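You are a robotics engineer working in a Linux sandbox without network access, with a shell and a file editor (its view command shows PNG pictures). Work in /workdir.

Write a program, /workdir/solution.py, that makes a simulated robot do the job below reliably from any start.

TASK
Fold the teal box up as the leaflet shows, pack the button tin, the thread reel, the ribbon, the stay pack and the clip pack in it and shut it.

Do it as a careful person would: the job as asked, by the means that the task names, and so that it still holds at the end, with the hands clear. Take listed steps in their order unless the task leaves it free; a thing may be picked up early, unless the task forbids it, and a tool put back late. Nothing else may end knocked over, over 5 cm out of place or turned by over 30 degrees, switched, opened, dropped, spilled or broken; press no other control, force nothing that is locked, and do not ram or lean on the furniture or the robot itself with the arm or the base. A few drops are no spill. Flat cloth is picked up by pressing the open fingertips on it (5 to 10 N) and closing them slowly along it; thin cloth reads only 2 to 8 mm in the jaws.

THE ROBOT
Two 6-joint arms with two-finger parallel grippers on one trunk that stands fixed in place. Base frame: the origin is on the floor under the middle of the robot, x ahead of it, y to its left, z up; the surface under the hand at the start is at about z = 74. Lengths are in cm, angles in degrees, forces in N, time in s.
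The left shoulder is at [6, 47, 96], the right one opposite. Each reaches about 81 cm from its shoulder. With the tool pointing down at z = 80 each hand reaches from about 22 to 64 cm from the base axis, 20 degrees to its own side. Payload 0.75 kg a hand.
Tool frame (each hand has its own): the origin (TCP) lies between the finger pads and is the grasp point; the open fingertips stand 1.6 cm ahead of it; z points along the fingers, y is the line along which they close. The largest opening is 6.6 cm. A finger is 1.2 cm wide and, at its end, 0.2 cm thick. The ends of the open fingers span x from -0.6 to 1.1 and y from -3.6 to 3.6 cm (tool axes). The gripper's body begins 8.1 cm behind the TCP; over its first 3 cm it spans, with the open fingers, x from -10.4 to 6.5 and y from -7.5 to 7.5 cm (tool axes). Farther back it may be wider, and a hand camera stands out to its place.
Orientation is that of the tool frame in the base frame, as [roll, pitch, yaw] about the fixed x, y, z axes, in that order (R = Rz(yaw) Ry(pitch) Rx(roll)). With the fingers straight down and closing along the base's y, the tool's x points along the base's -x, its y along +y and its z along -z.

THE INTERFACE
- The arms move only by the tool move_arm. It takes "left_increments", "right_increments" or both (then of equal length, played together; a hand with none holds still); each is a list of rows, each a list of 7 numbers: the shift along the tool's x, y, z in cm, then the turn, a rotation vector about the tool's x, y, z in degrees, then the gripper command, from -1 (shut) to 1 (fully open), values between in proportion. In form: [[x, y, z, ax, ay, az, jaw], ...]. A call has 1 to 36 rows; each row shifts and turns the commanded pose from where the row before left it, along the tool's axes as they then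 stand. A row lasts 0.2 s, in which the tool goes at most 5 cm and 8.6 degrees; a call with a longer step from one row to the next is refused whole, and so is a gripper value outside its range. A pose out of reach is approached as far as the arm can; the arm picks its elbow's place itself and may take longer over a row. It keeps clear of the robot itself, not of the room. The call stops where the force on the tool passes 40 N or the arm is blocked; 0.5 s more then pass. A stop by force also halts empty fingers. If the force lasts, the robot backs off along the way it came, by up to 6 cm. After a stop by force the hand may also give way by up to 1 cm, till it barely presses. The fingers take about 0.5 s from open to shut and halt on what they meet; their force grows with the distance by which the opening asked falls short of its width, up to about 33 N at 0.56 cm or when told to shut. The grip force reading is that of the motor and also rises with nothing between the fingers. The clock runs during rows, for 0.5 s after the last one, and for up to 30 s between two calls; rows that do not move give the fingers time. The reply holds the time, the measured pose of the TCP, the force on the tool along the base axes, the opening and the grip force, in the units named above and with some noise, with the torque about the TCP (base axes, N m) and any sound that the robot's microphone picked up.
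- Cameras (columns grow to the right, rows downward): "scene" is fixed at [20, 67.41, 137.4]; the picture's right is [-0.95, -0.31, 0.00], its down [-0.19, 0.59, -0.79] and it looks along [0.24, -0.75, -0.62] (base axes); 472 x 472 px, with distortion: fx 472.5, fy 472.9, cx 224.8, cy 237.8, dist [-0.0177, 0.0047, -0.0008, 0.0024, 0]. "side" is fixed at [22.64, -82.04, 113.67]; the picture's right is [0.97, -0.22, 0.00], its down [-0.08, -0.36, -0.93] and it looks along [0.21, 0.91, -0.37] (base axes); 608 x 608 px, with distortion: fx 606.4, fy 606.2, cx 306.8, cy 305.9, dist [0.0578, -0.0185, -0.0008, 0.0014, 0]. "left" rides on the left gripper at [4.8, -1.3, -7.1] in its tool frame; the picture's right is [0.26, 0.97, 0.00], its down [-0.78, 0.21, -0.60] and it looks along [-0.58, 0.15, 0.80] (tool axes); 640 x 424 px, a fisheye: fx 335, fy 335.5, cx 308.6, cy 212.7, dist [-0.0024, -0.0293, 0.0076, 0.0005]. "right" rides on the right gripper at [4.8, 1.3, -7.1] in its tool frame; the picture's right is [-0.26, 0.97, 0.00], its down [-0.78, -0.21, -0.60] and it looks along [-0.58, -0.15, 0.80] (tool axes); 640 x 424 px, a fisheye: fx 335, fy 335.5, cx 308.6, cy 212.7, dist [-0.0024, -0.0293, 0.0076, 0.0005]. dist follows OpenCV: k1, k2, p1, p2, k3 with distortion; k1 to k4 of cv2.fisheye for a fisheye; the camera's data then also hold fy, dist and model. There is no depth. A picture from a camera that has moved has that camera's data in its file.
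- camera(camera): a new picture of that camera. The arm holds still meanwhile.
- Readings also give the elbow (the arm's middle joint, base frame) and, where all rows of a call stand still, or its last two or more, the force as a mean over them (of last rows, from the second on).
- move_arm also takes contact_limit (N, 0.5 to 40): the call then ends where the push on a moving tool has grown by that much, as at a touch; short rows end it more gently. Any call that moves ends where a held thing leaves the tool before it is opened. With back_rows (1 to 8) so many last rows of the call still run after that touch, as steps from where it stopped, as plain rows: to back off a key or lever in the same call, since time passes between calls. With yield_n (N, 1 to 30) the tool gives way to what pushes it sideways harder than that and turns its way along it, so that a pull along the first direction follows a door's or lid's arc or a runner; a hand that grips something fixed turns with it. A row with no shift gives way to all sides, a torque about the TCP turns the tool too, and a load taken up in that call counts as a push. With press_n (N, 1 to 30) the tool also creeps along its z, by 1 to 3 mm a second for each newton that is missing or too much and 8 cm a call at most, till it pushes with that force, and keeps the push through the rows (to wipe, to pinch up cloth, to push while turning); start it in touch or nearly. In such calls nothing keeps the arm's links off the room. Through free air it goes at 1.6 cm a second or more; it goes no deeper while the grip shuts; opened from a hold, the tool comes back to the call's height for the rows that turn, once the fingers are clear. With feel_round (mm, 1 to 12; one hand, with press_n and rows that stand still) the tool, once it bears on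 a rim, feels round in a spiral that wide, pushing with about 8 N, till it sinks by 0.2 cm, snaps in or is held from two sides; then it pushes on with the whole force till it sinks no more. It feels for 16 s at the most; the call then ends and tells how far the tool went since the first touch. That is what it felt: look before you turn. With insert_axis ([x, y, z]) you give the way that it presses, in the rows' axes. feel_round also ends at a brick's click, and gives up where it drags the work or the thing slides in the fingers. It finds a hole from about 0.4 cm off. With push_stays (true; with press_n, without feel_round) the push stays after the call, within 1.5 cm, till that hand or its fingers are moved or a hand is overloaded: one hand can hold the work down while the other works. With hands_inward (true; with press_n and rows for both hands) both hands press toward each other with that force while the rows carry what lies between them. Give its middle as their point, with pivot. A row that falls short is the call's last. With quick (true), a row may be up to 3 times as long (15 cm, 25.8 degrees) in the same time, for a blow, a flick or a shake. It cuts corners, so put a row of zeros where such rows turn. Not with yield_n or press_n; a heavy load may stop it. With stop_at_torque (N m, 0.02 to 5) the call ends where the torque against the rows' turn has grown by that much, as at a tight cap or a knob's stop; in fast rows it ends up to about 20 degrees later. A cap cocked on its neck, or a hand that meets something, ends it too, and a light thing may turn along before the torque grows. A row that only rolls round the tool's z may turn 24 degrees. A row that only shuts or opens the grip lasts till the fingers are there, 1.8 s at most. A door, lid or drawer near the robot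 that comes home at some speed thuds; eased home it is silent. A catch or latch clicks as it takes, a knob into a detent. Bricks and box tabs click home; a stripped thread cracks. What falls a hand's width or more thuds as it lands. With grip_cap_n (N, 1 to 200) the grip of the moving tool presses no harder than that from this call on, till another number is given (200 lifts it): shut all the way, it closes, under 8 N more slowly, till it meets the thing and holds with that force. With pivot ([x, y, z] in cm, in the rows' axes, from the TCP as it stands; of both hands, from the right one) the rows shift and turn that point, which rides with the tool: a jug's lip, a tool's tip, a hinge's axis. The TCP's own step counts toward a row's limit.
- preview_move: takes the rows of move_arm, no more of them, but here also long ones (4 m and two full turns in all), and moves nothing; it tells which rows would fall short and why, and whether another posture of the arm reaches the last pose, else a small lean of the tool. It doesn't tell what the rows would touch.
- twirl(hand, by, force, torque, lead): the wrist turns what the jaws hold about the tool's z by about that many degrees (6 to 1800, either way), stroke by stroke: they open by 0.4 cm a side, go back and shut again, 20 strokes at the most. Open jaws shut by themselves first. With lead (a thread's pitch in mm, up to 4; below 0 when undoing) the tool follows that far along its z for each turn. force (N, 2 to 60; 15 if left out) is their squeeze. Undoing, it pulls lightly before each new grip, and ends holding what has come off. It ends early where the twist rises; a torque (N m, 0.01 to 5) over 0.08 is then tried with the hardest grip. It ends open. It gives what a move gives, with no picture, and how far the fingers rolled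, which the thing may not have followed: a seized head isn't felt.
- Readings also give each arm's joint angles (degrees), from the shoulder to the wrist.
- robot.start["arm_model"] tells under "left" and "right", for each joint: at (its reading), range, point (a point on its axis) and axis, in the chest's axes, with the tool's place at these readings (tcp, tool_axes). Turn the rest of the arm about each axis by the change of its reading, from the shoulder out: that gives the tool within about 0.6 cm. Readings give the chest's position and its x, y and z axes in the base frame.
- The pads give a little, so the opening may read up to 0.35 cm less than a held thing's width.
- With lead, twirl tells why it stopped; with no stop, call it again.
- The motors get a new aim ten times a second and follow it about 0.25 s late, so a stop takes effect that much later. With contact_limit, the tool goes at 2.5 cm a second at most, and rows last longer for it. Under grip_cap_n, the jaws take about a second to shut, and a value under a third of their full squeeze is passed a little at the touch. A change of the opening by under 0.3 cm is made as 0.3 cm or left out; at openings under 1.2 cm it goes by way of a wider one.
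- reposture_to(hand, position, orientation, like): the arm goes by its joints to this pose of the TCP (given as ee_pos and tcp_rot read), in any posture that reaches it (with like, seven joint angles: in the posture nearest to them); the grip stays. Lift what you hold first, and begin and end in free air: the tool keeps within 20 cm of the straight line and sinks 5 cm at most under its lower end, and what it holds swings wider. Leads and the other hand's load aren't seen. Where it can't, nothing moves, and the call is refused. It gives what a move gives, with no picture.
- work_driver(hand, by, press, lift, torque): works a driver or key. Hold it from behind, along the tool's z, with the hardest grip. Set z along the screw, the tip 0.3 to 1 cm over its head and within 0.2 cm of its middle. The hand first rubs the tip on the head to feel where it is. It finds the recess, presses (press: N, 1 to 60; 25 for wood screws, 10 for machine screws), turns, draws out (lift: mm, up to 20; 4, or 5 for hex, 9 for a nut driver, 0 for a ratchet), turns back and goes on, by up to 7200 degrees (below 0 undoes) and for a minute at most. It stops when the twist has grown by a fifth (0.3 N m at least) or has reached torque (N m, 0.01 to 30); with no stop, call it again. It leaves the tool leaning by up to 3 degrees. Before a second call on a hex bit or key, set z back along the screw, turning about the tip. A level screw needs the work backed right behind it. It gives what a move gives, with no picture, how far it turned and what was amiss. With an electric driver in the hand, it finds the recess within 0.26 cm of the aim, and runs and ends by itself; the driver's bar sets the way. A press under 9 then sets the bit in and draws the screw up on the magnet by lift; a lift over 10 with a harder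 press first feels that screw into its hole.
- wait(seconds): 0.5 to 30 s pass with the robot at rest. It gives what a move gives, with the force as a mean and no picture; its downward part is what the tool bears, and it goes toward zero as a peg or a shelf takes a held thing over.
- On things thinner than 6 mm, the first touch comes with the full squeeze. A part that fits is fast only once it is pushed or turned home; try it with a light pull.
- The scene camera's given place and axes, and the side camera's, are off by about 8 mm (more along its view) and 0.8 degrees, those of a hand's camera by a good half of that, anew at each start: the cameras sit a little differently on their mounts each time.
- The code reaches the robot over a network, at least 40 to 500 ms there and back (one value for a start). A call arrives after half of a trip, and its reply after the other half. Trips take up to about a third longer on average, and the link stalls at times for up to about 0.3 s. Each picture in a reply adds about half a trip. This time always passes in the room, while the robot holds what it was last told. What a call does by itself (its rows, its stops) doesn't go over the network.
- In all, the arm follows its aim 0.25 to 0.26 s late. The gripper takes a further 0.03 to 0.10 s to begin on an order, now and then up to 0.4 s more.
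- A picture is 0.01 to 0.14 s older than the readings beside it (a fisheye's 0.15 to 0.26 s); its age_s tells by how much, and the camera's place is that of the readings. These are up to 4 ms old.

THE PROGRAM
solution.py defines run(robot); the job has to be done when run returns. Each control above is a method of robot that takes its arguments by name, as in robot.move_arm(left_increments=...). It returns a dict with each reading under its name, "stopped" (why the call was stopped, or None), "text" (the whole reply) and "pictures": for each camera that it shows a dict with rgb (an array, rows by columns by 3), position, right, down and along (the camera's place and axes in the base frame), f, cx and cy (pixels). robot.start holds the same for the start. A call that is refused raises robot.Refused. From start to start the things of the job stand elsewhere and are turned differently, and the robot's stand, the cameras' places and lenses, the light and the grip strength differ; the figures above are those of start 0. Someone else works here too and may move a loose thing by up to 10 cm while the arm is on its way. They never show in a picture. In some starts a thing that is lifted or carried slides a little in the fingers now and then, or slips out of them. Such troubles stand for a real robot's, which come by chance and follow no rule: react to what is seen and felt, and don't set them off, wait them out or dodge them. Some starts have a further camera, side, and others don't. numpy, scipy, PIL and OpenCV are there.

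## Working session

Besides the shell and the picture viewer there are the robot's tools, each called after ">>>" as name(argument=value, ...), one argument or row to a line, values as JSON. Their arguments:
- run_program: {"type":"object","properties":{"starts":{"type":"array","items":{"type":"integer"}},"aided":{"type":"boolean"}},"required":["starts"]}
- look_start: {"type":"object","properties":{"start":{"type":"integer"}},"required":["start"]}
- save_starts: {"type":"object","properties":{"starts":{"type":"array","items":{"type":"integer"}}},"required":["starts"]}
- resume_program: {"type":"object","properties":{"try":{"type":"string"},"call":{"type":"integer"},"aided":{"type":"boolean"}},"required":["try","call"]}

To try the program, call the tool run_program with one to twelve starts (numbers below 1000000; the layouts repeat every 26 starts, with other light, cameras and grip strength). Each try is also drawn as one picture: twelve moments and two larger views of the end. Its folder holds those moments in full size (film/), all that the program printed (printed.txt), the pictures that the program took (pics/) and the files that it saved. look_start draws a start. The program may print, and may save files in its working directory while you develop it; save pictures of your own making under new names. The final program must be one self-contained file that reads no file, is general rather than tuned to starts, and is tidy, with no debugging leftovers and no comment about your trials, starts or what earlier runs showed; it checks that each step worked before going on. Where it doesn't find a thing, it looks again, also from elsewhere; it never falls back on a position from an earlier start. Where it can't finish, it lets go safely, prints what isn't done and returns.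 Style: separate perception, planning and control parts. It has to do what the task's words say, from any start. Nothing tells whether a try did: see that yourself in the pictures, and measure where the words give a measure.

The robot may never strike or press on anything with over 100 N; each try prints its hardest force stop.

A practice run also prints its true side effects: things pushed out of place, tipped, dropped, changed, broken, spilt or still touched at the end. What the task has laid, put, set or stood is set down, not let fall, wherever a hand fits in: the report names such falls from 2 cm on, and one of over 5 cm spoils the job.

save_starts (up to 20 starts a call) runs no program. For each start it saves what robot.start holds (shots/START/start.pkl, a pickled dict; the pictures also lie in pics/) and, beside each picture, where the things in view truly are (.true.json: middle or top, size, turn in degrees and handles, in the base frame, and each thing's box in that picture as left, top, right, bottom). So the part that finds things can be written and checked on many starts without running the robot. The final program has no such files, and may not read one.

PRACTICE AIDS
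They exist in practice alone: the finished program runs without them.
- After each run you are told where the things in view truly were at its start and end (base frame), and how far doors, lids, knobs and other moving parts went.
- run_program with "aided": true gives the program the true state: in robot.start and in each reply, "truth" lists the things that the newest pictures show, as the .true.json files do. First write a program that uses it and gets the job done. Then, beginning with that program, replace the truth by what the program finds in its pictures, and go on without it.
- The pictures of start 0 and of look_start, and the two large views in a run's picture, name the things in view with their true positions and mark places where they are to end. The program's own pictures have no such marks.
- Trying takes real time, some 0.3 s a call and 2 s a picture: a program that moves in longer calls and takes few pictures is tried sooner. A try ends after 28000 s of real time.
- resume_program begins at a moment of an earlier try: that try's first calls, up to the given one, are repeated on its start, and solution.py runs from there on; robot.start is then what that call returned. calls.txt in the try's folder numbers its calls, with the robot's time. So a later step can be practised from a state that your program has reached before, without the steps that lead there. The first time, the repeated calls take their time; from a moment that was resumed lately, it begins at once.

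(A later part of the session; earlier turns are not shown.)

```bash
cd /workdir; ls; ls src exp
```

```text
__pycache__
dev.py
exp
mk.sh
mke.sh
mont.py
pics
runs
shots
solution.py
src
start0
t_cal.py
t_cal2.py
t_fing.py
t_lag.py
t_log.py
t_log2.py
t_outline.py
t_outline2.py
t_outline3.py
t_top.py
v
exp:
e1.py
e10.py
e11.py
e12.py
e13.py
e14.py
e2.py
e3.py
e4.py
e5.py
e6.py
e7.py
e8.py
e9.py

src:
a_geom.py
dev_ctl.py
dev_flat.py
dev_fold.py
dev_kin.py
dev_rig.py
```

```bash
cd /workdir; cat src/a_geom.py src/dev_ctl.py src/dev_kin.py src/dev_rig.py
```

```text
import numpy as np
import cv2
from scipy.spatial.transform import Rotation
from scipy.optimize import least_squares


def unit(v):
    v = np.asarray(v, float)
    return v / np.linalg.norm(v)


def rot(vec_deg):
    return Rotation.from_rotvec(np.asarray(vec_deg, float), degrees=True).as_matrix()


def rotvec(R):
    return Rotation.from_matrix(R).as_rotvec(degrees=True)


def pose(R=None, p=(0, 0, 0)):
    T = np.eye(4)
    if R is not None:
        T[:3, :3] = R
    T[:3, 3] = p
    return T


def inv(T):
    return pose(T[:3, :3].T, -T[:3, :3].T @ T[:3, 3])


def apply(T, pts):
    return np.asarray(pts, float) @ T[:3, :3].T + T[:3, 3]


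class View:
    """One picture with its camera model; T is the camera's pose."""

    def __init__(self, pic):
        self.rgb = np.asarray(pic["rgb"])
        axes = np.array([pic["right"], pic["down"], pic["along"]], float).T
        self.T = pose(Rotation.from_matrix(axes).as_matrix(), pic["position"])
        self.f = np.array([pic["f"], pic.get("fy", pic["f"])], float)
        self.c = np.array([pic["cx"], pic["cy"]], float)
        self.dist = np.array(pic.get("dist", np.zeros(5)), float)
        self.fisheye = pic.get("model") == "fisheye"

    def project(self, pts, T=None):
        q = apply(inv(self.T if T is None else T), pts)
        x, y, z = q[..., 0], q[..., 1], q[..., 2]
        k = self.dist
        if self.fisheye:
            r = np.hypot(x, y) + 1e-9
            t = np.minimum(np.arctan2(r, z), 1.5)
            t2 = t * t
            s = t * (1 + t2 * (k[0] + t2 * (k[1] + t2 * (k[2] + t2 * k[3])))) / r
            u, v = x * s, y * s
        else:
            z = np.maximum(z, 1e-3)
            x, y = np.clip(x / z, -1.5, 1.5), np.clip(y / z, -1.5, 1.5)
            r2 = x * x + y * y
            s = 1 + r2 * (k[0] + r2 * (k[1] + r2 * k[4]))
            u = x * s + 2 * k[2] * x * y + k[3] * (r2 + 2 * x * x)
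            v = y * s + k[2] * (r2 + 2 * y * y) + 2 * k[3] * x * y
        return np.stack([u, v], -1) * self.f + self.c

    def rays(self, px, T=None):
        px = np.asarray(px, float).reshape(-1, 1, 2)
        K = np.array([[self.f[0], 0, self.c[0]], [0, self.f[1], self.c[1]], [0, 0, 1]])
        if self.fisheye:
            n = cv2.fisheye.undistortPoints(px, K, self.dist[:4])
        else:
            n = cv2.undistortPoints(px, K, self.dist)
        d = np.c_[n.reshape(-1, 2), np.ones(len(px))]
        d /= np.linalg.norm(d, axis=1, keepdims=True)
        return d @ (self.T if T is None else T)[:3, :3].T

    def on_plane(self, px, z, T=None):
        T = self.T if T is None else T
        d = self.rays(px, T)
        return T[:3, 3] + d * ((z - T[2, 3]) / d[:, 2:3])


def tcp_of(r, side):
    return pose(Rotation.from_euler('xyz', r[side + '_tcp_rot'], degrees=True).as_matrix(), r[side + '_ee_pos'])


def rows_between(A, B, jaw, step=3.0, turn=7.0, n=None):
    d = np.linalg.norm(B[:3, 3] - A[:3, 3])
    rv = rotvec(A[:3, :3].T @ B[:3, :3])
    n = n or max(1, int(np.ceil(max(d / step, np.linalg.norm(rv) / turn))))
    rows = []
    for i in range(n):
        R = A[:3, :3] @ rot(rv * i / n)
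        rows.append([float(v) for v in (*(R.T @ (B[:3, 3] - A[:3, 3]) / n), *(rv / n), jaw)])
    return rows


def aim(z, x_hint):
    z = unit(z)
    x = unit(np.asarray(x_hint, float) - z * np.dot(z, x_hint))
    return np.array([x, np.cross(z, x), z]).T


class Kin:
    """Ideal ViperX-like chain, angles as the readings give them (six joints)."""
    UP, FORE, HAND = 30.594, 30.0, 19.98
    LO = np.array([-175, -104, 2, -175, -105, -175.])
    HI = np.array([175, 70, 178, 175, 126, 175.])
    TOOL = np.array([[0, 0, 1.], [0, 1, 0], [-1, 0, 0]])

    def __init__(self, side):
        self.s = 1 if side == 'left' else -1
        self.base = np.array([6.0, 47.0 * self.s, 96.0])

    def chain(self, q):
        s = self.s
        R0 = rot([0, 0, -s * q[0]])
        R1 = R0 @ rot([0, q[1], 0])
        elbow = self.base + R1 @ np.array([6.0, 0, 30.0])
        R2 = R1 @ rot([0, q[2] - 90, 0])
        wrist = elbow + R2[:, 0] * self.FORE
        R4 = R2 @ rot([-s * q[3], 0, 0]) @ rot([0, q[4], 0])
        T = pose(R4 @ rot([-s * q[5], 0, 0]) @ self.TOOL, wrist + R4[:, 0] * self.HAND)
        axes = np.array([[0, 0, -s], R1[:, 1], R1[:, 1], -s * R2[:, 0], R4[:, 1], -s * R4[:, 0]])
        return T, axes, np.array([self.base, self.base, elbow, wrist, wrist, wrist])

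    def fk(self, q):
        return self.chain(q)[0]

    def ik(self, T, near=None):
        s = self.s
        w = T[:3, 3] - T[:3, 2] * self.HAND - self.base
        d = np.linalg.norm(w)
        if d > self.UP + self.FORE - 0.01:
            return None
        az = np.degrees(np.arctan2(w[1], w[0]))
        el = np.degrees(np.arctan2(w[2], np.hypot(w[0], w[1])))
        a = np.degrees(np.arccos((self.UP**2 + d * d - self.FORE**2) / (2 * self.UP * d)))
        b = np.degrees(np.arccos((self.FORE**2 + d * d - self.UP**2) / (2 * self.FORE * d)))
        q1 = 78.69 - el - a
        q2 = 90 - q1 - el + b
        M = (rot([0, 0, az]) @ rot([0, q1 + q2 - 90, 0])).T @ T[:3, :3] @ self.TOOL.T
        e = Rotation.from_matrix(M).as_euler('XYX', degrees=True)
        sols = [np.array([-s * az, q1, q2, *(np.array([-s * (e[0] + f), e[1] * (1 - f / 90), -s * (e[2] + f)]) + 180) % 360 - 180]) for f in (0, 180)]
        if near is None:
            return sols[0]
        return min(sols, key=lambda q: np.abs(q - near).sum())


import pickle
LOG = []
LAG = np.array([[0, 0, 0.1, 0], [-0.2, 1.35, 0.12, 0.7], [0, 0.42, 0.2, 0.2], [0, 0, 0.15, 0.2], [0, 0.2, 0.22, 0.1], [0, 0, 0.22, 0]])
WEIGHT = np.array([1, 8.8, 4.4, 0.8, 0.8, 1])
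LAG_SD = np.array([[.08, 0, .06, 0], [.25, .25, .15, .2], [.2, .2, .12, .12], [.1, .2, .1, .1], [.1, .15, .1, .1], [.1, 0, .1, 0]])
KP = np.array([43, 265, 227, 40, 70, 30.])
CAL = {1: ([0.058, -0.061, -0.037, 0.078, 0.031, -2.759], [-0.387, -0.185, 0.366, 1.299, -0.847, 1.426],
           [[0.2591, -0.7769, -0.5739, 4.5398], [0.9659, 0.2084, 0.1539, -0.5631], [0.0, -0.5941, 0.8044, -6.0429], [0.0, 0.0, 0.0, 1.0]],
           [[-0.257, -0.7752, -0.577, 4.5711], [0.9664, -0.2064, -0.1531, 1.7366], [-0.0004, -0.597, 0.8022, -7.0121], [0.0, 0.0, 0.0, 1.0]])}
ABBR = {'left side': 'LS', 'right side': 'RS', 'left front ear': 'LFE', 'right front ear': 'RFE', 'left back ear': 'LBE', 'right back ear': 'RBE',
        'front wall': 'FW', 'wall top': 'WT', 'inner wall': 'IW', 'back wall': 'BW', 'lid': 'LID', 'left lid wing': 'LW', 'right lid wing': 'RW', 'lid flap': 'FL'}


def tool(az, tilt, roll=0):
    """Tool pointing to azimuth az, tilted from straight down; roll 0 has the camera underneath/behind."""
    return rot([0, 0, az]) @ rot([0, 180 - tilt, 0]) @ rot([0, 0, roll])


def tip_at(R, p, off=(0.36, 0, 1.6)):
    return pose(R, np.asarray(p, float) - R @ np.asarray(off, float))


class Arm:
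    def __init__(self, rig, side):
        self.rig, self.side, self.kin = rig, side, Kin(side)
        self.dq = np.zeros(6)
        self.mount = None
        self.cmd = self.raw()
        self.goal = self.q()
        self.lead = np.zeros(6)
        self.lag = LAG.copy()
        self.cov = np.array([np.diag(v**2) for v in LAG_SD])
        self.bias = np.zeros(6)
        self.force = np.zeros(3)
        self.point = np.array([0.36, 0, 1.6])
        self.stale = False
        self.jaw = rig.r[side + '_width'] / 3.3 - 1

    def raw(self):
        return tcp_of(self.rig.r, self.side)

    def q(self):
        """True joint angles."""
        q = np.delete(self.rig.r[self.side + '_joint angles'], 2)
        T0, ax, pt = self.kin.chain(q)
        T = self.raw()
        J = np.c_[np.cross(ax, T0[:3, 3] - pt) * np.pi / 180 / 0.02, ax / 0.05].T
        e = np.r_[(T[:3, 3] - T0[:3, 3]) / 0.02, rotvec(T[:3, :3] @ T0[:3, :3].T) / 0.05]
        return q + np.linalg.solve(J.T @ J + np.eye(6) / 0.04**2, J.T @ e) + self.dq

    def now(self):
        return self.kin.fk(self.q())

    def ik(self, T, near=None):
        q = self.kin.ik(T, self.goal if near is None else near)
        if q is None:
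            raise ValueError('out of reach %s %s' % (self.side, T[:3, 3]))
        return q

    def line(self, Ts, step=1.5, turn=6.0):
        qs, A, q = [], self.kin.fk(self.goal), self.goal
        for B in Ts:
            rv = rotvec(A[:3, :3].T @ B[:3, :3])
            n = max(1, int(np.ceil(max(np.linalg.norm(B[:3, 3] - A[:3, 3]) / step, np.linalg.norm(rv) / turn) - 1e-6)))
            for i in range(1, n + 1):
                q = self.ik(pose(A[:3, :3] @ rot(rv * i / n), A[:3, 3] + (B[:3, 3] - A[:3, 3]) * i / n), q)
                qs.append(q)
            A = B
        return qs

    def swing(self, T, step=3.0, turn=6.0):
        q1 = self.kin.ik(T)
        n = 1
        while True:
            qs = [self.goal + (q1 - self.goal) * i / n for i in range(n + 1)]
            P = [self.kin.fk(q) for q in qs]
            worst = max(max(np.linalg.norm(b[:3, 3] - a[:3, 3]) / step, np.linalg.norm(rotvec(a[:3, :3].T @ b[:3, :3])) / turn) for a, b in zip(P, P[1:]))
            if worst <= 1:
                return qs[1:]
            n = max(n + 1, int(n * worst))

    def rows(self, qs, jaw=None):
        out = []
        jaws = np.broadcast_to(self.jaw if jaw is None else jaw, len(qs))
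        for q, j in zip(qs, jaws):
            self.lead = np.clip(self.lead + (q - self.goal) / 0.15, -1, 1)
            self.goal = q
            T, ax, pt = self.kin.chain(q)
            torque = np.cross(ax, (apply(T, self.point) - pt) / 100) @ self.force
            self.push = np.degrees(torque / KP)
            F = self.features(q, torque)
            if self.force.any():
                F[:, 2:] *= 0.6
            self.off = (self.lag * F).sum(1) + self.bias
            B = self.kin.fk(q - self.dq - self.off + self.push)
            D = inv(self.cmd) @ B
            rv = rotvec(D[:3, :3])
            k = min(1, 8.5 / (np.linalg.norm(rv) + 1e-9), 4.9 / (np.linalg.norm(D[:3, 3]) + 1e-9))
            out.append([float(v) for v in (*D[:3, 3] * k, *rv * k, j)])
            self.cmd = self.cmd @ pose(rot(rv * k), D[:3, 3] * k)
            self.jaw = float(j)
        return out

    def run(self, qs, jaw=None, hold=0, **kw):
        return self.rig.play({self.side: self.rows(list(qs) + [qs[-1]] * hold, jaw)}, **kw)

    def to(self, Ts, jaw=None, step=1.5, turn=6.0, hold=0, **kw):
        return self.run(self.line(Ts if isinstance(Ts, list) else [Ts], step, turn), jaw, hold, **kw)

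    def fly(self, T, jaw=None):
        self.run(self.swing(T), jaw, hold=1)
        self.learn()

    def learn(self):
        if self.stale:
            return self.sync()
        F, e = self.features(self.goal), self.q() - self.goal
        LOG.append(('lag', self.side, F, e + self.off, self.goal.copy()))
        for j in np.flatnonzero(np.abs(self.lead) > 0.99):
            Pf = self.cov[j] @ F[j]
            k = Pf / (F[j] @ Pf + 0.12**2)
            self.lag[j] += k * np.clip(e[j], -1, 1)
            self.cov[j] += np.diag(LAG_SD[j]**2) * 0.03 - np.outer(k, Pf)

    def features(self, q, torque=0):
        T, ax, pt = self.kin.chain(q)
        mid = np.array([(pt[1] + pt[2]) / 2, (pt[2] + pt[3]) / 2, pt[3] + 8 * T[:3, 2]])
        m = np.array([[0, 0, 0], [.8, .9, 1], [0, .9, 1], [0, 0, 1], [0, 0, 1], [0, 0, 0]])
        g = np.array([(np.cross(mid - pt[j], [0, 0, -1]) @ ax[j]) @ m[j] for j in range(6)]) / [1, 90, 45, 6, 6, 1]
        return np.c_[np.ones(6), g, -self.lead, -self.lead * np.abs(g - torque / WEIGHT)]

    def settle(self, tol=0.12, tries=3):
        for _ in range(tries):
            want = self.goal
            if np.linalg.norm(self.now()[:3, 3] - self.kin.fk(want)[:3, 3]) < tol:
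                break
            self.learn()
            self.goal = self.q()
            self.run([want])

    def press(self, F, n=2):
        rows, F0 = [], self.force.copy()
        for i in range(1, n + 1):
            self.force = F0 + (np.asarray(F, float) - F0) * i / n
            rows += self.rows([self.goal])
        return self.rig.play({self.side: rows})

    def sync(self):
        T = self.raw()
        rpy = Rotation.from_matrix(T[:3, :3]).as_euler('xyz', degrees=True)
        self.rig.r = self.rig.robot.reposture_to(hand=self.side, position=[float(v) for v in T[:3, 3]], orientation=[float(v) for v in rpy], like=list(self.rig.r[self.side + '_joint angles']))
        self.cmd = T
        self.goal = self.q()
        self.stale = False

    def err(self):
        return self.now()[:3, 3] - self.kin.fk(self.goal)[:3, 3]


class Rig:
    def __init__(self, robot):
        np.set_printoptions(precision=2, suppress=True, linewidth=200)
        self.robot = robot
        self.r = robot.start
        self.arm = {s: Arm(self, s) for s in ('left', 'right')}
        self.L, self.R = self.arm['left'], self.arm['right']
        self.calls = 0
        self.seen = {}

    def play(self, rows, **kw):
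        n = max(len(v) for v in rows.values())
        for s in rows:
            rows[s] += [[0, 0, 0, 0, 0, 0, self.arm[s].jaw]] * (n - len(rows[s]))
        for i in range(0, n, 36):
            self.r = r = self.robot.move_arm(**{s + '_increments': v[i:i + 36] for s, v in rows.items()}, **kw)
            self.calls += 1
            extra = [l for l in r['text'].split('\n') if not l.startswith(('t:', 'left_', 'right_', 'chest', 'left joints', 'right joints', 'truth', 'stops so far'))]
            if extra:
                print('   !!', r['t'], extra)
            if r['stopped'] or 'out of reach' in r['text']:
                for s in rows:
                    a = self.arm[s]
                    a.cmd, a.goal = a.raw(), a.q()
                    a.lead *= 0
                    a.stale = True
                if 'out of reach' in r['text']:
                    raise ValueError('short')
                return False
        for s in rows:
            a = self.arm[s]
            LOG.append(('move', s, a.goal.copy(), a.q(), a.lead.copy(), a.bias.copy(), a.cmd.copy(), r['t']))
        return True

    def snap(self, cam):
        r = self.robot.camera(camera=cam)
        self.calls += 1
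        LOG.append(('pic', cam, r['pictures'][cam], {k: v for k, v in self.r.items() if k != 'pictures'}, r.get('truth')))
        if 'truth' in r:
            self.r['truth'] = r['truth']
        v = View(r['pictures'][cam])
        if cam in self.arm:
            a = self.arm[cam]
            v.C = inv(a.raw()) @ v.T
            v.q = a.q() - a.dq
            if a.mount is not None:
                v.T = a.now() @ a.mount
        return v

    def things(self):
        t = self.r['truth']
        self.seen.update({x['name']: x for x in (t['things'] if isinstance(t, dict) else t)})
        return self.seen

    def box(self):
        th = self.things()
        b = th['teal box']
        return pose(rot([0, 0, b['yaw']]), [*b['centre'][:2], 74])

    def say(self, tag, a=None):
        th = self.things()
        b = th.get('teal box', {})
        ang = ' '.join('%s%.1f' % (ABBR[n[9:]], t['now']) for n, t in th.items() if n[9:] in ABBR and abs(t['now']) > 0.25)
        more = '' if a is None else 'tip %s err %s w %.2f' % (apply(inv(self.B) @ a.now(), [0.36, 0, 1.6]), self.B[:3, :3].T @ a.err(), self.r[a.side + '_width'])
        print('%s t%.0f' % (tag, self.r['t']), more, '| box', b.get('centre'), b.get('yaw'), b.get('tilt'), '|', ang)

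    def calibrate(self, B):
        self.B = B
        for s, sg in (('left', 1), ('right', -1)):
            self.arm[s].sync()
        for s, sg in (('left', 1), ('right', -1)):
            a = self.arm[s]
            obs = []
            for az, tilt, roll, p in ((-50, 25, 0, (34, 6, 90)), (-25, 30, 60, (33, 3, 87)), (-85, 35, -60, (42, 8, 86))):
                a.fly(pose(tool(az * sg, tilt, roll * sg), [p[0], p[1] * sg + 2, p[2]]), 1)
                v = self.snap(s)
                if a.mount is None:
                    a.mount, e, n = fit_mount(v, v.C, 6.6)
                    v.T = a.now() @ a.mount
                T, i = fit_flat(v, B)
                obs.append((v, i))
            def res(x):
                return np.concatenate([((v.project(i['W'], a.kin.fk(v.q + x) @ a.mount) - i['tg']) * i['nn']).sum(1) / 3 for v, i in obs] + [x / [0.7, 0.7, 0.7, 2, 1.5, 3]])
            r = least_squares(res, np.zeros(6))
            a.goal = a.goal + r.x
            a.dq = r.x
            print(s, 'dq', a.dq, 'rms', 3 * np.sqrt((r.fun**2).mean()), [i['n'] for v, i in obs], 'bias', a.bias)
            if s == 'left':
                a.fly(pose(tool(-50, 25, 0), [30, 26, 92]))
            else:
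                a.fly(pose(tool(50, 25, 0), [32, -18, 92]))

    def preset(self, B, k, sync=True):
        self.B = B
        for a, dq, m in zip((self.L, self.R), CAL[k][:2], CAL[k][2:]):
            a.dq = np.array(dq); a.mount = np.array(m); a.goal = a.q()
            if sync:
                a.sync()

    def resume(self):
        self.preset(self.box(), 1, sync=False)
        for a in (self.L, self.R):
            if a.now()[2, 3] < 80:
                a.to(pose(None, (0, 0, 7)) @ a.now())
            a.sync()

    def save(self):
        pickle.dump(LOG, open('log.pkl', 'wb'))


def run(robot):
    g = Rig(robot)
    try:
        work(g)
    except Exception:
        import traceback
        print(traceback.format_exc()[-600:])
    finally:
        g.save()
```

```bash
cd /workdir; cat src/dev_fold.py; cat exp/e11.py exp/e13.py exp/e14.py
```

```text
def jaw_of(w):
    return float(np.clip(w / 3.3 - 1, -1, 1)) if w > 1.2 else -1.0


class Crease:
    """A hinge line on the table seen end-on: u runs inward, z up."""

    def __init__(self, B, point, inward, length, side):
        u = np.array([*inward, 0.0])
        self.T = B @ pose(np.array([u, np.cross([0, 0, 1], u), [0, 0, 1]]).T, [*point, 0])
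        self.length, self.side = length, side

    def hand(self, u, z, tilt, w, finger=1, slant=0):
        """Tool pose with the inner (1) or outer (-1) fingertip at (u, z), pointing outward by tilt."""
        s = self.side
        R = rot([0, tilt, 0]) @ rot([slant, 0, 0]) @ np.array([[0, s, 0], [s, 0, 0], [0, 0, -1.0]])
        return self.T @ tip_at(R, [u, 0, z], (0.36, finger * s * w / 2, 1.6))

    def tips(self, T, w):
        return apply(inv(self.T) @ T, [[0.36, k * self.side * w / 2, 1.6] for k in (1, -1)])[:, [0, 2]]

    def point(self, angle, r, d=0.15):
        c, s = np.cos(np.radians(angle)), np.sin(np.radians(angle))
        return np.array([-r * c - d * s, 0.15 + r * s - d * c])

    def width(self, a, tilt, angle):
        """Opening at which the outer finger touches the panel, the inner tip being pinned at a."""
        t = np.radians(tilt)
        out, up = np.array([-np.cos(t), np.sin(t)]), np.array([np.sin(t), np.cos(t)])
        pts = np.array([self.point(angle, r) for r in np.linspace(0, self.length, 91)]) - [a, 0.3 + 0.2 * np.sin(t)]
        h = pts @ up
        ok = h >= min(0, h.max())
        return (pts @ out - 0.092 * h)[ok].max(), h[-1]


def stroke_plan(cr, a, start, top, max_tilt):
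    """(tilt, opening, angle) along a stroke: the edge rides on the pad, then slides up it."""
    h0 = cr.width(a, -2, start)[1]
    out = []
    for angle in np.linspace(start, top, int((top - start) / 4) + 2)[1:]:
        e = cr.point(angle, cr.length) - [a, 0.3]
        tilt = np.degrees(np.arctan2(e[1], -e[0]) - np.arcsin(np.clip(h0 / np.linalg.norm(e), -1, 1)))
        if out:
            tilt = max(tilt, out[-1][0] + 1.2)
        if tilt > max_tilt:
            if angle - max_tilt < 58:
                break
            tilt = max_tilt
        out.append((tilt, cr.width(a, tilt, angle)[0], angle))
    return out


def pin(arm, cr, a, force=20):
    arm.to(cr.hand(a, 0.9, -2.4, 6.6), 1, step=1.0)
    arm.learn()
    rows = arm.rows(arm.line([cr.hand(a, 0.3, -2.4, 6.6)], step=0.3))
    arm.point = np.array([0.36, cr.side * 3.3, 1.6])
    for k in (0.5, 1):
        arm.force = k * (np.array([0, 0, -force]))
        rows += arm.rows([arm.goal])
    arm.rig.play({arm.side: rows})


def stroke(g, arm, cr, a, start, top, name, cap):
    width = lambda: g.r[arm.side + '_width']
    force = lambda: g.r[arm.side + '_gripper_force']
    ang = lambda: g.things().get('teal box ' + name, {}).get('now')
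    z = lambda t: 0.3 + 0.2 * np.sin(np.radians(max(t, 0)))
    w0 = cr.width(a, -2.4, start)[0]
    follow(arm, [(cr.hand(a, 0.3, -2.4, w), w0 - 1) for w in np.linspace(6.6, w0 - 0.15, 3 + int(6.6 - w0))[1:]], grip_cap_n=cap)
    w1, f1, a1 = width(), force(), ang()
    plan = stroke_plan(cr, a, start, top, 33)
    if plan[-1][2] < top:
        plan = stroke_plan(cr, a, start, top, 43)
    d = np.clip(w1 - w0, -0.6, 0.2)
    path = [(cr.hand(a, z(t), t, w + d * (1 - i / len(plan))), max(1.3, w + d * (1 - i / len(plan)) - 1.0)) for i, (t, w, _) in enumerate(plan)]
    follow(arm, path)
    t, w, an = plan[-1]
    print(' ', name, 'a %.1f w0 %.2f/%.2f f%.0f' % (a, w0, w1, f1), a1, '-> tilt %.0f w %.2f/%.2f f%.0f ang %.0f/%s' % (t, w, width(), force(), an, ang()), cr.tips(arm.now(), width())[0], end=' ')
    n = max(5, int(t / 6), int((6.6 - w) / 0.6))
    follow(arm, [(cr.hand(a, z(tt), tt, ww), ww) for tt, ww in zip(np.interp(np.arange(1, n + 1), [0, 2, n], [t, t, 0]), np.interp(np.arange(1, n + 1), [0, n], [w + 0.3, 6.6]))])
    th = g.things()['teal box']
    print('kept', ang(), th['centre'][:2], th['yaw'], g.r['t'])
    return an


def unpin(arm, cr, a, z=1.2):
    arm.force = np.zeros(3)
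    arm.point = np.array([0.36, 0, 1.6])
    arm.to(cr.hand(a, z + 1.2 * arm.stale, -2.4, 6.6), step=0.5)
    if arm.stale:
        arm.sync()


def together(g, paths, jaws={}, **kw):
    n = max(len(p) for p in paths.values())
    return g.play({a.side: a.rows(list(p) + [p[-1] if len(p) else a.goal] * (n - len(p)), jaws.get(a)) for a, p in paths.items()}, **kw)


def yaw_of(T):
    return np.degrees(np.arctan2(T[1, 0], T[0, 0]))


def drag(g, B, goal, force=5):
    grips = {g.L: (tool(-75, 25, 0), (0, 18)), g.R: (tool(60, 42, 0), (0, -10))}
    def at(a, T, z):
        R, p = grips[a]
        return tip_at(R, apply(T, [*p, 0.3 + z]), (0.85, 0, 1.6))
    together(g, {a: a.swing(at(a, B, 8)) for a in grips}, {a: -1 for a in grips})
    for z in (0.8, 0):
        together(g, {a: a.line([at(a, B, z)], step=1.2 if z else 0.4) for a in grips})
        if z:
            for a in grips: a.learn()
    n = int(max(np.linalg.norm(at(a, B, 0)[:3, 3] - at(a, goal, 0)[:3, 3]) for a in grips) / 0.8) + 2
    Ts = [pose(rot([0, 0, yaw_of(B) + (yaw_of(goal) - yaw_of(B)) * k]), B[:3, 3] + (goal[:3, 3] - B[:3, 3]) * k) for k in np.linspace(0, 1, n + 1)]
    rows = {}
    for a in grips:
        a.force = np.array([0, 0, -force], float)
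        rows[a.side] = a.rows([a.goal] * 2)
        for T0, T1 in zip(Ts, Ts[1:]):
            d = at(a, T1, 0)[:3, 3] - at(a, T0, 0)[:3, 3]
            a.force = force * (0.5 * d / (np.linalg.norm(d) + 0.02) - [0, 0, 1])
            rows[a.side] += a.rows([a.ik(at(a, T1, 0))])
    g.play(rows)
    print('drag err', [a.err() for a in grips])
    for a in grips:
        a.force = np.zeros(3)
        a.goal = a.q()
    together(g, {a: a.line([pose(None, (0, 0, z)) @ a.now() for z in (0.5, 8)]) for a in grips})


def fold_side(g, arm, k, y):
    name, ln = ('left side', 'right side')[k > 0], 4.51
    make = lambda: Crease(g.box(), (9.65 * k, y), (-k, 0), ln, -k)
    arm.fly(make().hand(1.5, 7, -2, 6.6), 1)
    for _ in range(7):
        cr, r = make(), g.things()['teal box ' + name]['now']
        a = min(3.2, 6.6 - 0.55 - ln * np.cos(np.radians(r)))
        pin(arm, cr, a, 24 if r < 3 else 21)
        an = stroke(g, arm, cr, a, r, 30 if r < 3 else 146, name, 17 if r < 3 else 8)
        unpin(arm, cr, a)
        if an > 140 and g.things()['teal box ' + name]['now'] > 70:
            break
    unpin(arm, cr, a, 7)


def hold(g, arm, p, R, force=14):
    at = lambda z: tip_at(R, apply(g.box(), [*p, 0.3 + z]), (0.85, 0, 1.6))
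    arm.fly(at(7), -1)
    arm.to(at(0.7), step=1.2); arm.learn()
    arm.to(at(0), step=0.4)
    arm.press([0, 0, -force])


def let_go(arm, z=8):
    arm.force = np.zeros(3)
    arm.goal = arm.q()
    arm.to([pose(None, (0, 0, h)) @ arm.now() for h in (0.5, z)])


def follow(arm, path, **kw):
    rows = []
    for T, w in path:
        arm.point[1] = np.sign(arm.point[1]) * w / 2
        rows += arm.rows([arm.ik(T)], jaw_of(w))
    return arm.rig.play({arm.side: rows}, **kw)


def twist_ear(g, arm, kx, ky, top=130, r=2.9, z=2.2):
    name = ('left ', 'right ')[kx > 0] + ('front', 'back')[ky > 0] + ' ear'
    B = g.box()
    def at(ph, sg, u=0, zz=z):
        e = np.array([-kx * np.sin(np.radians(ph)), ky * np.cos(np.radians(ph)), 0])
        return B @ tip_at(aim([0, 0, -1], sg * e), np.array([(9.65 - u) * kx, 7.32 * ky, zz]) + r * e)
    sg = min((1, -1), key=lambda s: abs(arm.kin.ik(at(top / 2, s))[5]))
    rep = lambda: print('  ', name, [g.things().get('teal box ' + n, {}).get('now') for n in (name, name.split()[0] + ' side')], g.things()['teal box']['centre'], g.things()['teal box']['yaw'],
                        'w', g.r[arm.side + '_width'], 'err', arm.err(), 'q2 %.0f' % arm.q()[2], g.r['t'])
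    arm.fly(at(0, sg, -0.8, 8), jaw_of(4))
    arm.to(at(0, sg, -0.7), step=1.5)
    arm.to(at(0, sg, -0.2), -1, step=0.12, grip_cap_n=200)
    rep()
    for a, b in ((0, 65), (65, top), (top, 0.586 * top - 7.5)):
        arm.to([at(ph, sg, -0.2) for ph in np.linspace(a, b, 10)[1:]], turn=8)
        rep()
    arm.to(at(b, sg, -0.4, z + 0.3), jaw_of(3), step=0.15)
    arm.to(at(b, sg, -0.8, 9), step=2)
    rep()


def angles(g, *names):
    return [g.things().get('teal box ' + n, {}).get('now') for n in names]


def front_state(g, arm, cr):
    th = g.things()['teal box']
    w = g.r[arm.side + '_width']
    print(*angles(g, 'front wall', 'wall top', 'inner wall'), 'ears', *angles(g, 'left front ear', 'right front ear'), 'sides', *angles(g, 'left side', 'right side'),
          '|', *th['centre'], th['yaw'], cr.tips(arm.now(), w)[0], 'w', w, g.r[arm.side + '_gripper_force'])


def lift_inner(g, arm):
    for _ in range(3):
        cr = Crease(g.box(), (0, -12.5), (0, 1), 4.55, 1)
        if not _:
            arm.fly(cr.hand(1.5, 9, -2, 6.6), 1)
            g.snap(arm.side)
        wt, iw = angles(g, 'wall top', 'inner wall')
        r = wt + iw
        if r > 11:
            break
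        pin(arm, cr, 1.5, 24)
        stroke(g, arm, cr, 1.5, r, r + 42, 'inner wall', 17 if r < 3 else 10)
        unpin(arm, cr, 1.5)
        front_state(g, arm, cr)
    unpin(arm, cr, 1.5, 7)


def raise_front(g, arm, chunk=4):
    cr = Crease(g.box(), (0, -7.66), (0, 1), 9.4, 1)
    arm.fly(cr.hand(-11, 5, -40, 6.6, -1), 1)
    arm.to(cr.hand(-10.5, 0.7, -40, 6.6, -1)); arm.learn()
    path = [(cr.hand(u, 0.2, -40, 6.6, -1), 6.6) for u in (-10.2, -9.7, -9.2, -8.7)]
    for al in np.arange(5, 101, 5):
        r = np.interp(al, [0, 25, 60], [8.7, 7.7, 7.4])
        w = np.interp(al, [15, 50], [6.6, 3])
        path.append((cr.hand(-r * np.cos(np.radians(al)), 0.15 + r * np.sin(np.radians(al)), -40, w, -1), w))
    for i in range(0, len(path), chunk):
        follow(arm, path[i:i + chunk])
        front_state(g, arm, cr)
    follow(arm, path[-2:11:-1])
    arm.to(cr.hand(-10, 9, -40, 3, -1))
    front_state(g, arm, cr)


def chain_point(fw, bend, s, off=0.0):
    """Point on the inner wall, s from its hinge and off outside of its mid-plane, in the front crease's frame."""
    d = lambda a: np.array([-np.cos(np.radians(a)), np.sin(np.radians(a))])
    return np.array([0, 0.15]) + 4.51 * d(fw) + 0.66 * d(fw + 0.38 * bend) + s * d(fw + bend) + off * d(fw + bend - 90)


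def twist_inner(g, arm, fw_low=12, top=27):
    cr = Crease(g.box(), (0, -7.66), (0, 1), 9.4, 1)
    fw, wt, iw = angles(g, 'front wall', 'wall top', 'inner wall')
    def at(fw, bend, s=2.2, slack=0):
        return cr.hand(*chain_point(fw, bend, s), fw + bend - 90 + slack, 0)
    b = wt + iw
    arm.fly(at(fw, b, 7), jaw_of(3.5))
    arm.to(at(fw, b))
    arm.to(at(fw, b), -1, hold=1, grip_cap_n=200)
    front_state(g, arm, cr)
    end = 90 + top - 6 - fw_low
    for k0, k1 in ((0, 0.5), (0.5, 1)):
        arm.to([at(fw + (fw_low - fw) * k, b + (end - b) * k, slack=6 * min(1, 3 * k)) for k in np.linspace(k0, k1, 6)[1:]], turn=5)
        front_state(g, arm, cr)
    rest = 0.586 * end - 15
    arm.to([at(fw_low + (fw - 5 - fw_low) * k, end + (rest - end) * k, slack=6 * (1 - k)) for k in np.linspace(0, 1, 8)[1:]], turn=5)
    front_state(g, arm, cr)
    arm.to(at(fw - 5, rest, 2.6), jaw_of(3.5), step=0.2)
    arm.to(at(fw - 5, rest, 7))
    front_state(g, arm, cr)


def roll_front(g, arm, chunk=4):
    cr = Crease(g.box(), (0, -7.66), (0, 1), 9.4, 1)
    fw, wt, iw = angles(g, 'front wall', 'wall top', 'inner wall')
    b = wt + iw
    u, z = chain_point(fw, b, 2.8, 1.2)
    arm.fly(cr.hand(u - 2, z + 4, -30, 6.6), 1)
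    arm.to(cr.hand(u, z, -30, 6.6)); arm.learn()
    path = []
    keys = np.array([[fw, b, -30, 6.6], [58, 80, -25, 6.6], [62, 108, -15, 6.0]])
    for k in np.linspace(0, 2, 13)[1:]:
        f, bb, t, w = [np.interp(k, [0, 1, 2], c) for c in keys.T]
        path.append((cr.hand(*chain_point(f, bb, 2.8, 0.2), t, w), w))
    keys = np.array([[62, 108, -15], [80, 110, -10], [88, 135, -3], [90, 180, 0]])
    for k in np.r_[np.linspace(0, 2, 11)[1:], np.linspace(2, 3, 7)[1:]]:
        f, bb, t = [np.interp(k, [0, 1, 2, 3], c) for c in keys.T]
        p = chain_point(f, bb, 2.8, 0.15)
        ws = np.arange(0.9, 6.6, 0.02)
        o = p - ws[:, None] * [np.cos(np.radians(t)), -np.sin(np.radians(t))] - [0, 0.15]
        gap = -o[:, 0] * np.sin(np.radians(f)) - o[:, 1] * np.cos(np.radians(f))
        w = ws[np.argmin(abs(gap - 0.15))]
        path.append((cr.hand(*p, t, w), w))
    for i in range(0, len(path), chunk):
        follow(arm, path[i:i + chunk], grip_cap_n=200)
        front_state(g, arm, cr)
    g.snap('scene')
    u, z = p
    follow(arm, [(cr.hand(u, z, 0, 1), 0)] * 3)
    front_state(g, arm, cr)
    follow(arm, [(cr.hand(u + 1.5, z, 0, 4), 4)] * 2 + [(cr.hand(u + 1.5, z + h, 0, 4), 4) for h in (1.5, 3, 4.5, 6)])
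    front_state(g, arm, cr)

def work(g):
    L, R = g.L, g.R
    B = pose(rot([0, 0, -2.07]), [39.86, 4.31, 74])
    g.preset(B, 1)
    L.fly(pose(tool(-50, 25, 0), [36, 16, 92]))
    drag(g, B, pose(None, [42, 17.5, 74])); g.say('dragged')
    R.fly(pose(tool(50, 25, 0), [34, -15, 90]))
    fold_side(g, L, -1, 4)
    g.snap('left')
    fold_side(g, L, 1, 5)
    g.snap('left')
    print('calls', g.calls)
    hold(g, R, (0, -15), tool(55, 40, 0))
    twist_ear(g, L, 1, 1)
    g.snap('left'); g.snap('scene')
    twist_ear(g, L, -1, 1)
    g.snap('left'); g.snap('scene')
    let_go(R)

def work(g):
    L, R = g.L, g.R
    g.preset(g.box(), 1, sync=False)
    R.to(pose(None, (-1, -2, 1.5)) @ R.now(), 1, hold=3, step=0.5)
    g.resume()
    R.fly(Crease(g.box(), (0, -7.66), (0, 1), 9.4, 1).hand(-11, 8, -40, 6.6, -1), 1)
    g.snap('scene')
    print('calls', g.calls)
    hold(g, L, (0, 0.5), g.box()[:3, :3] @ tool(-90, 42, 0), 22)
    raise_front(g, R)
    g.snap('scene'); g.snap('right')

def work(g):
    L, R = g.L, g.R
    g.resume()
    L.to(pose(None, (0, 8, 3)) @ L.now())
    hold(g, L, (0, 16), g.box()[:3, :3] @ tool(-70, 30, 0), 20)
    twist_inner(g, R)
    print(g.calls)
    roll_front(g, R)
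    g.snap('scene'); g.snap('right')
```

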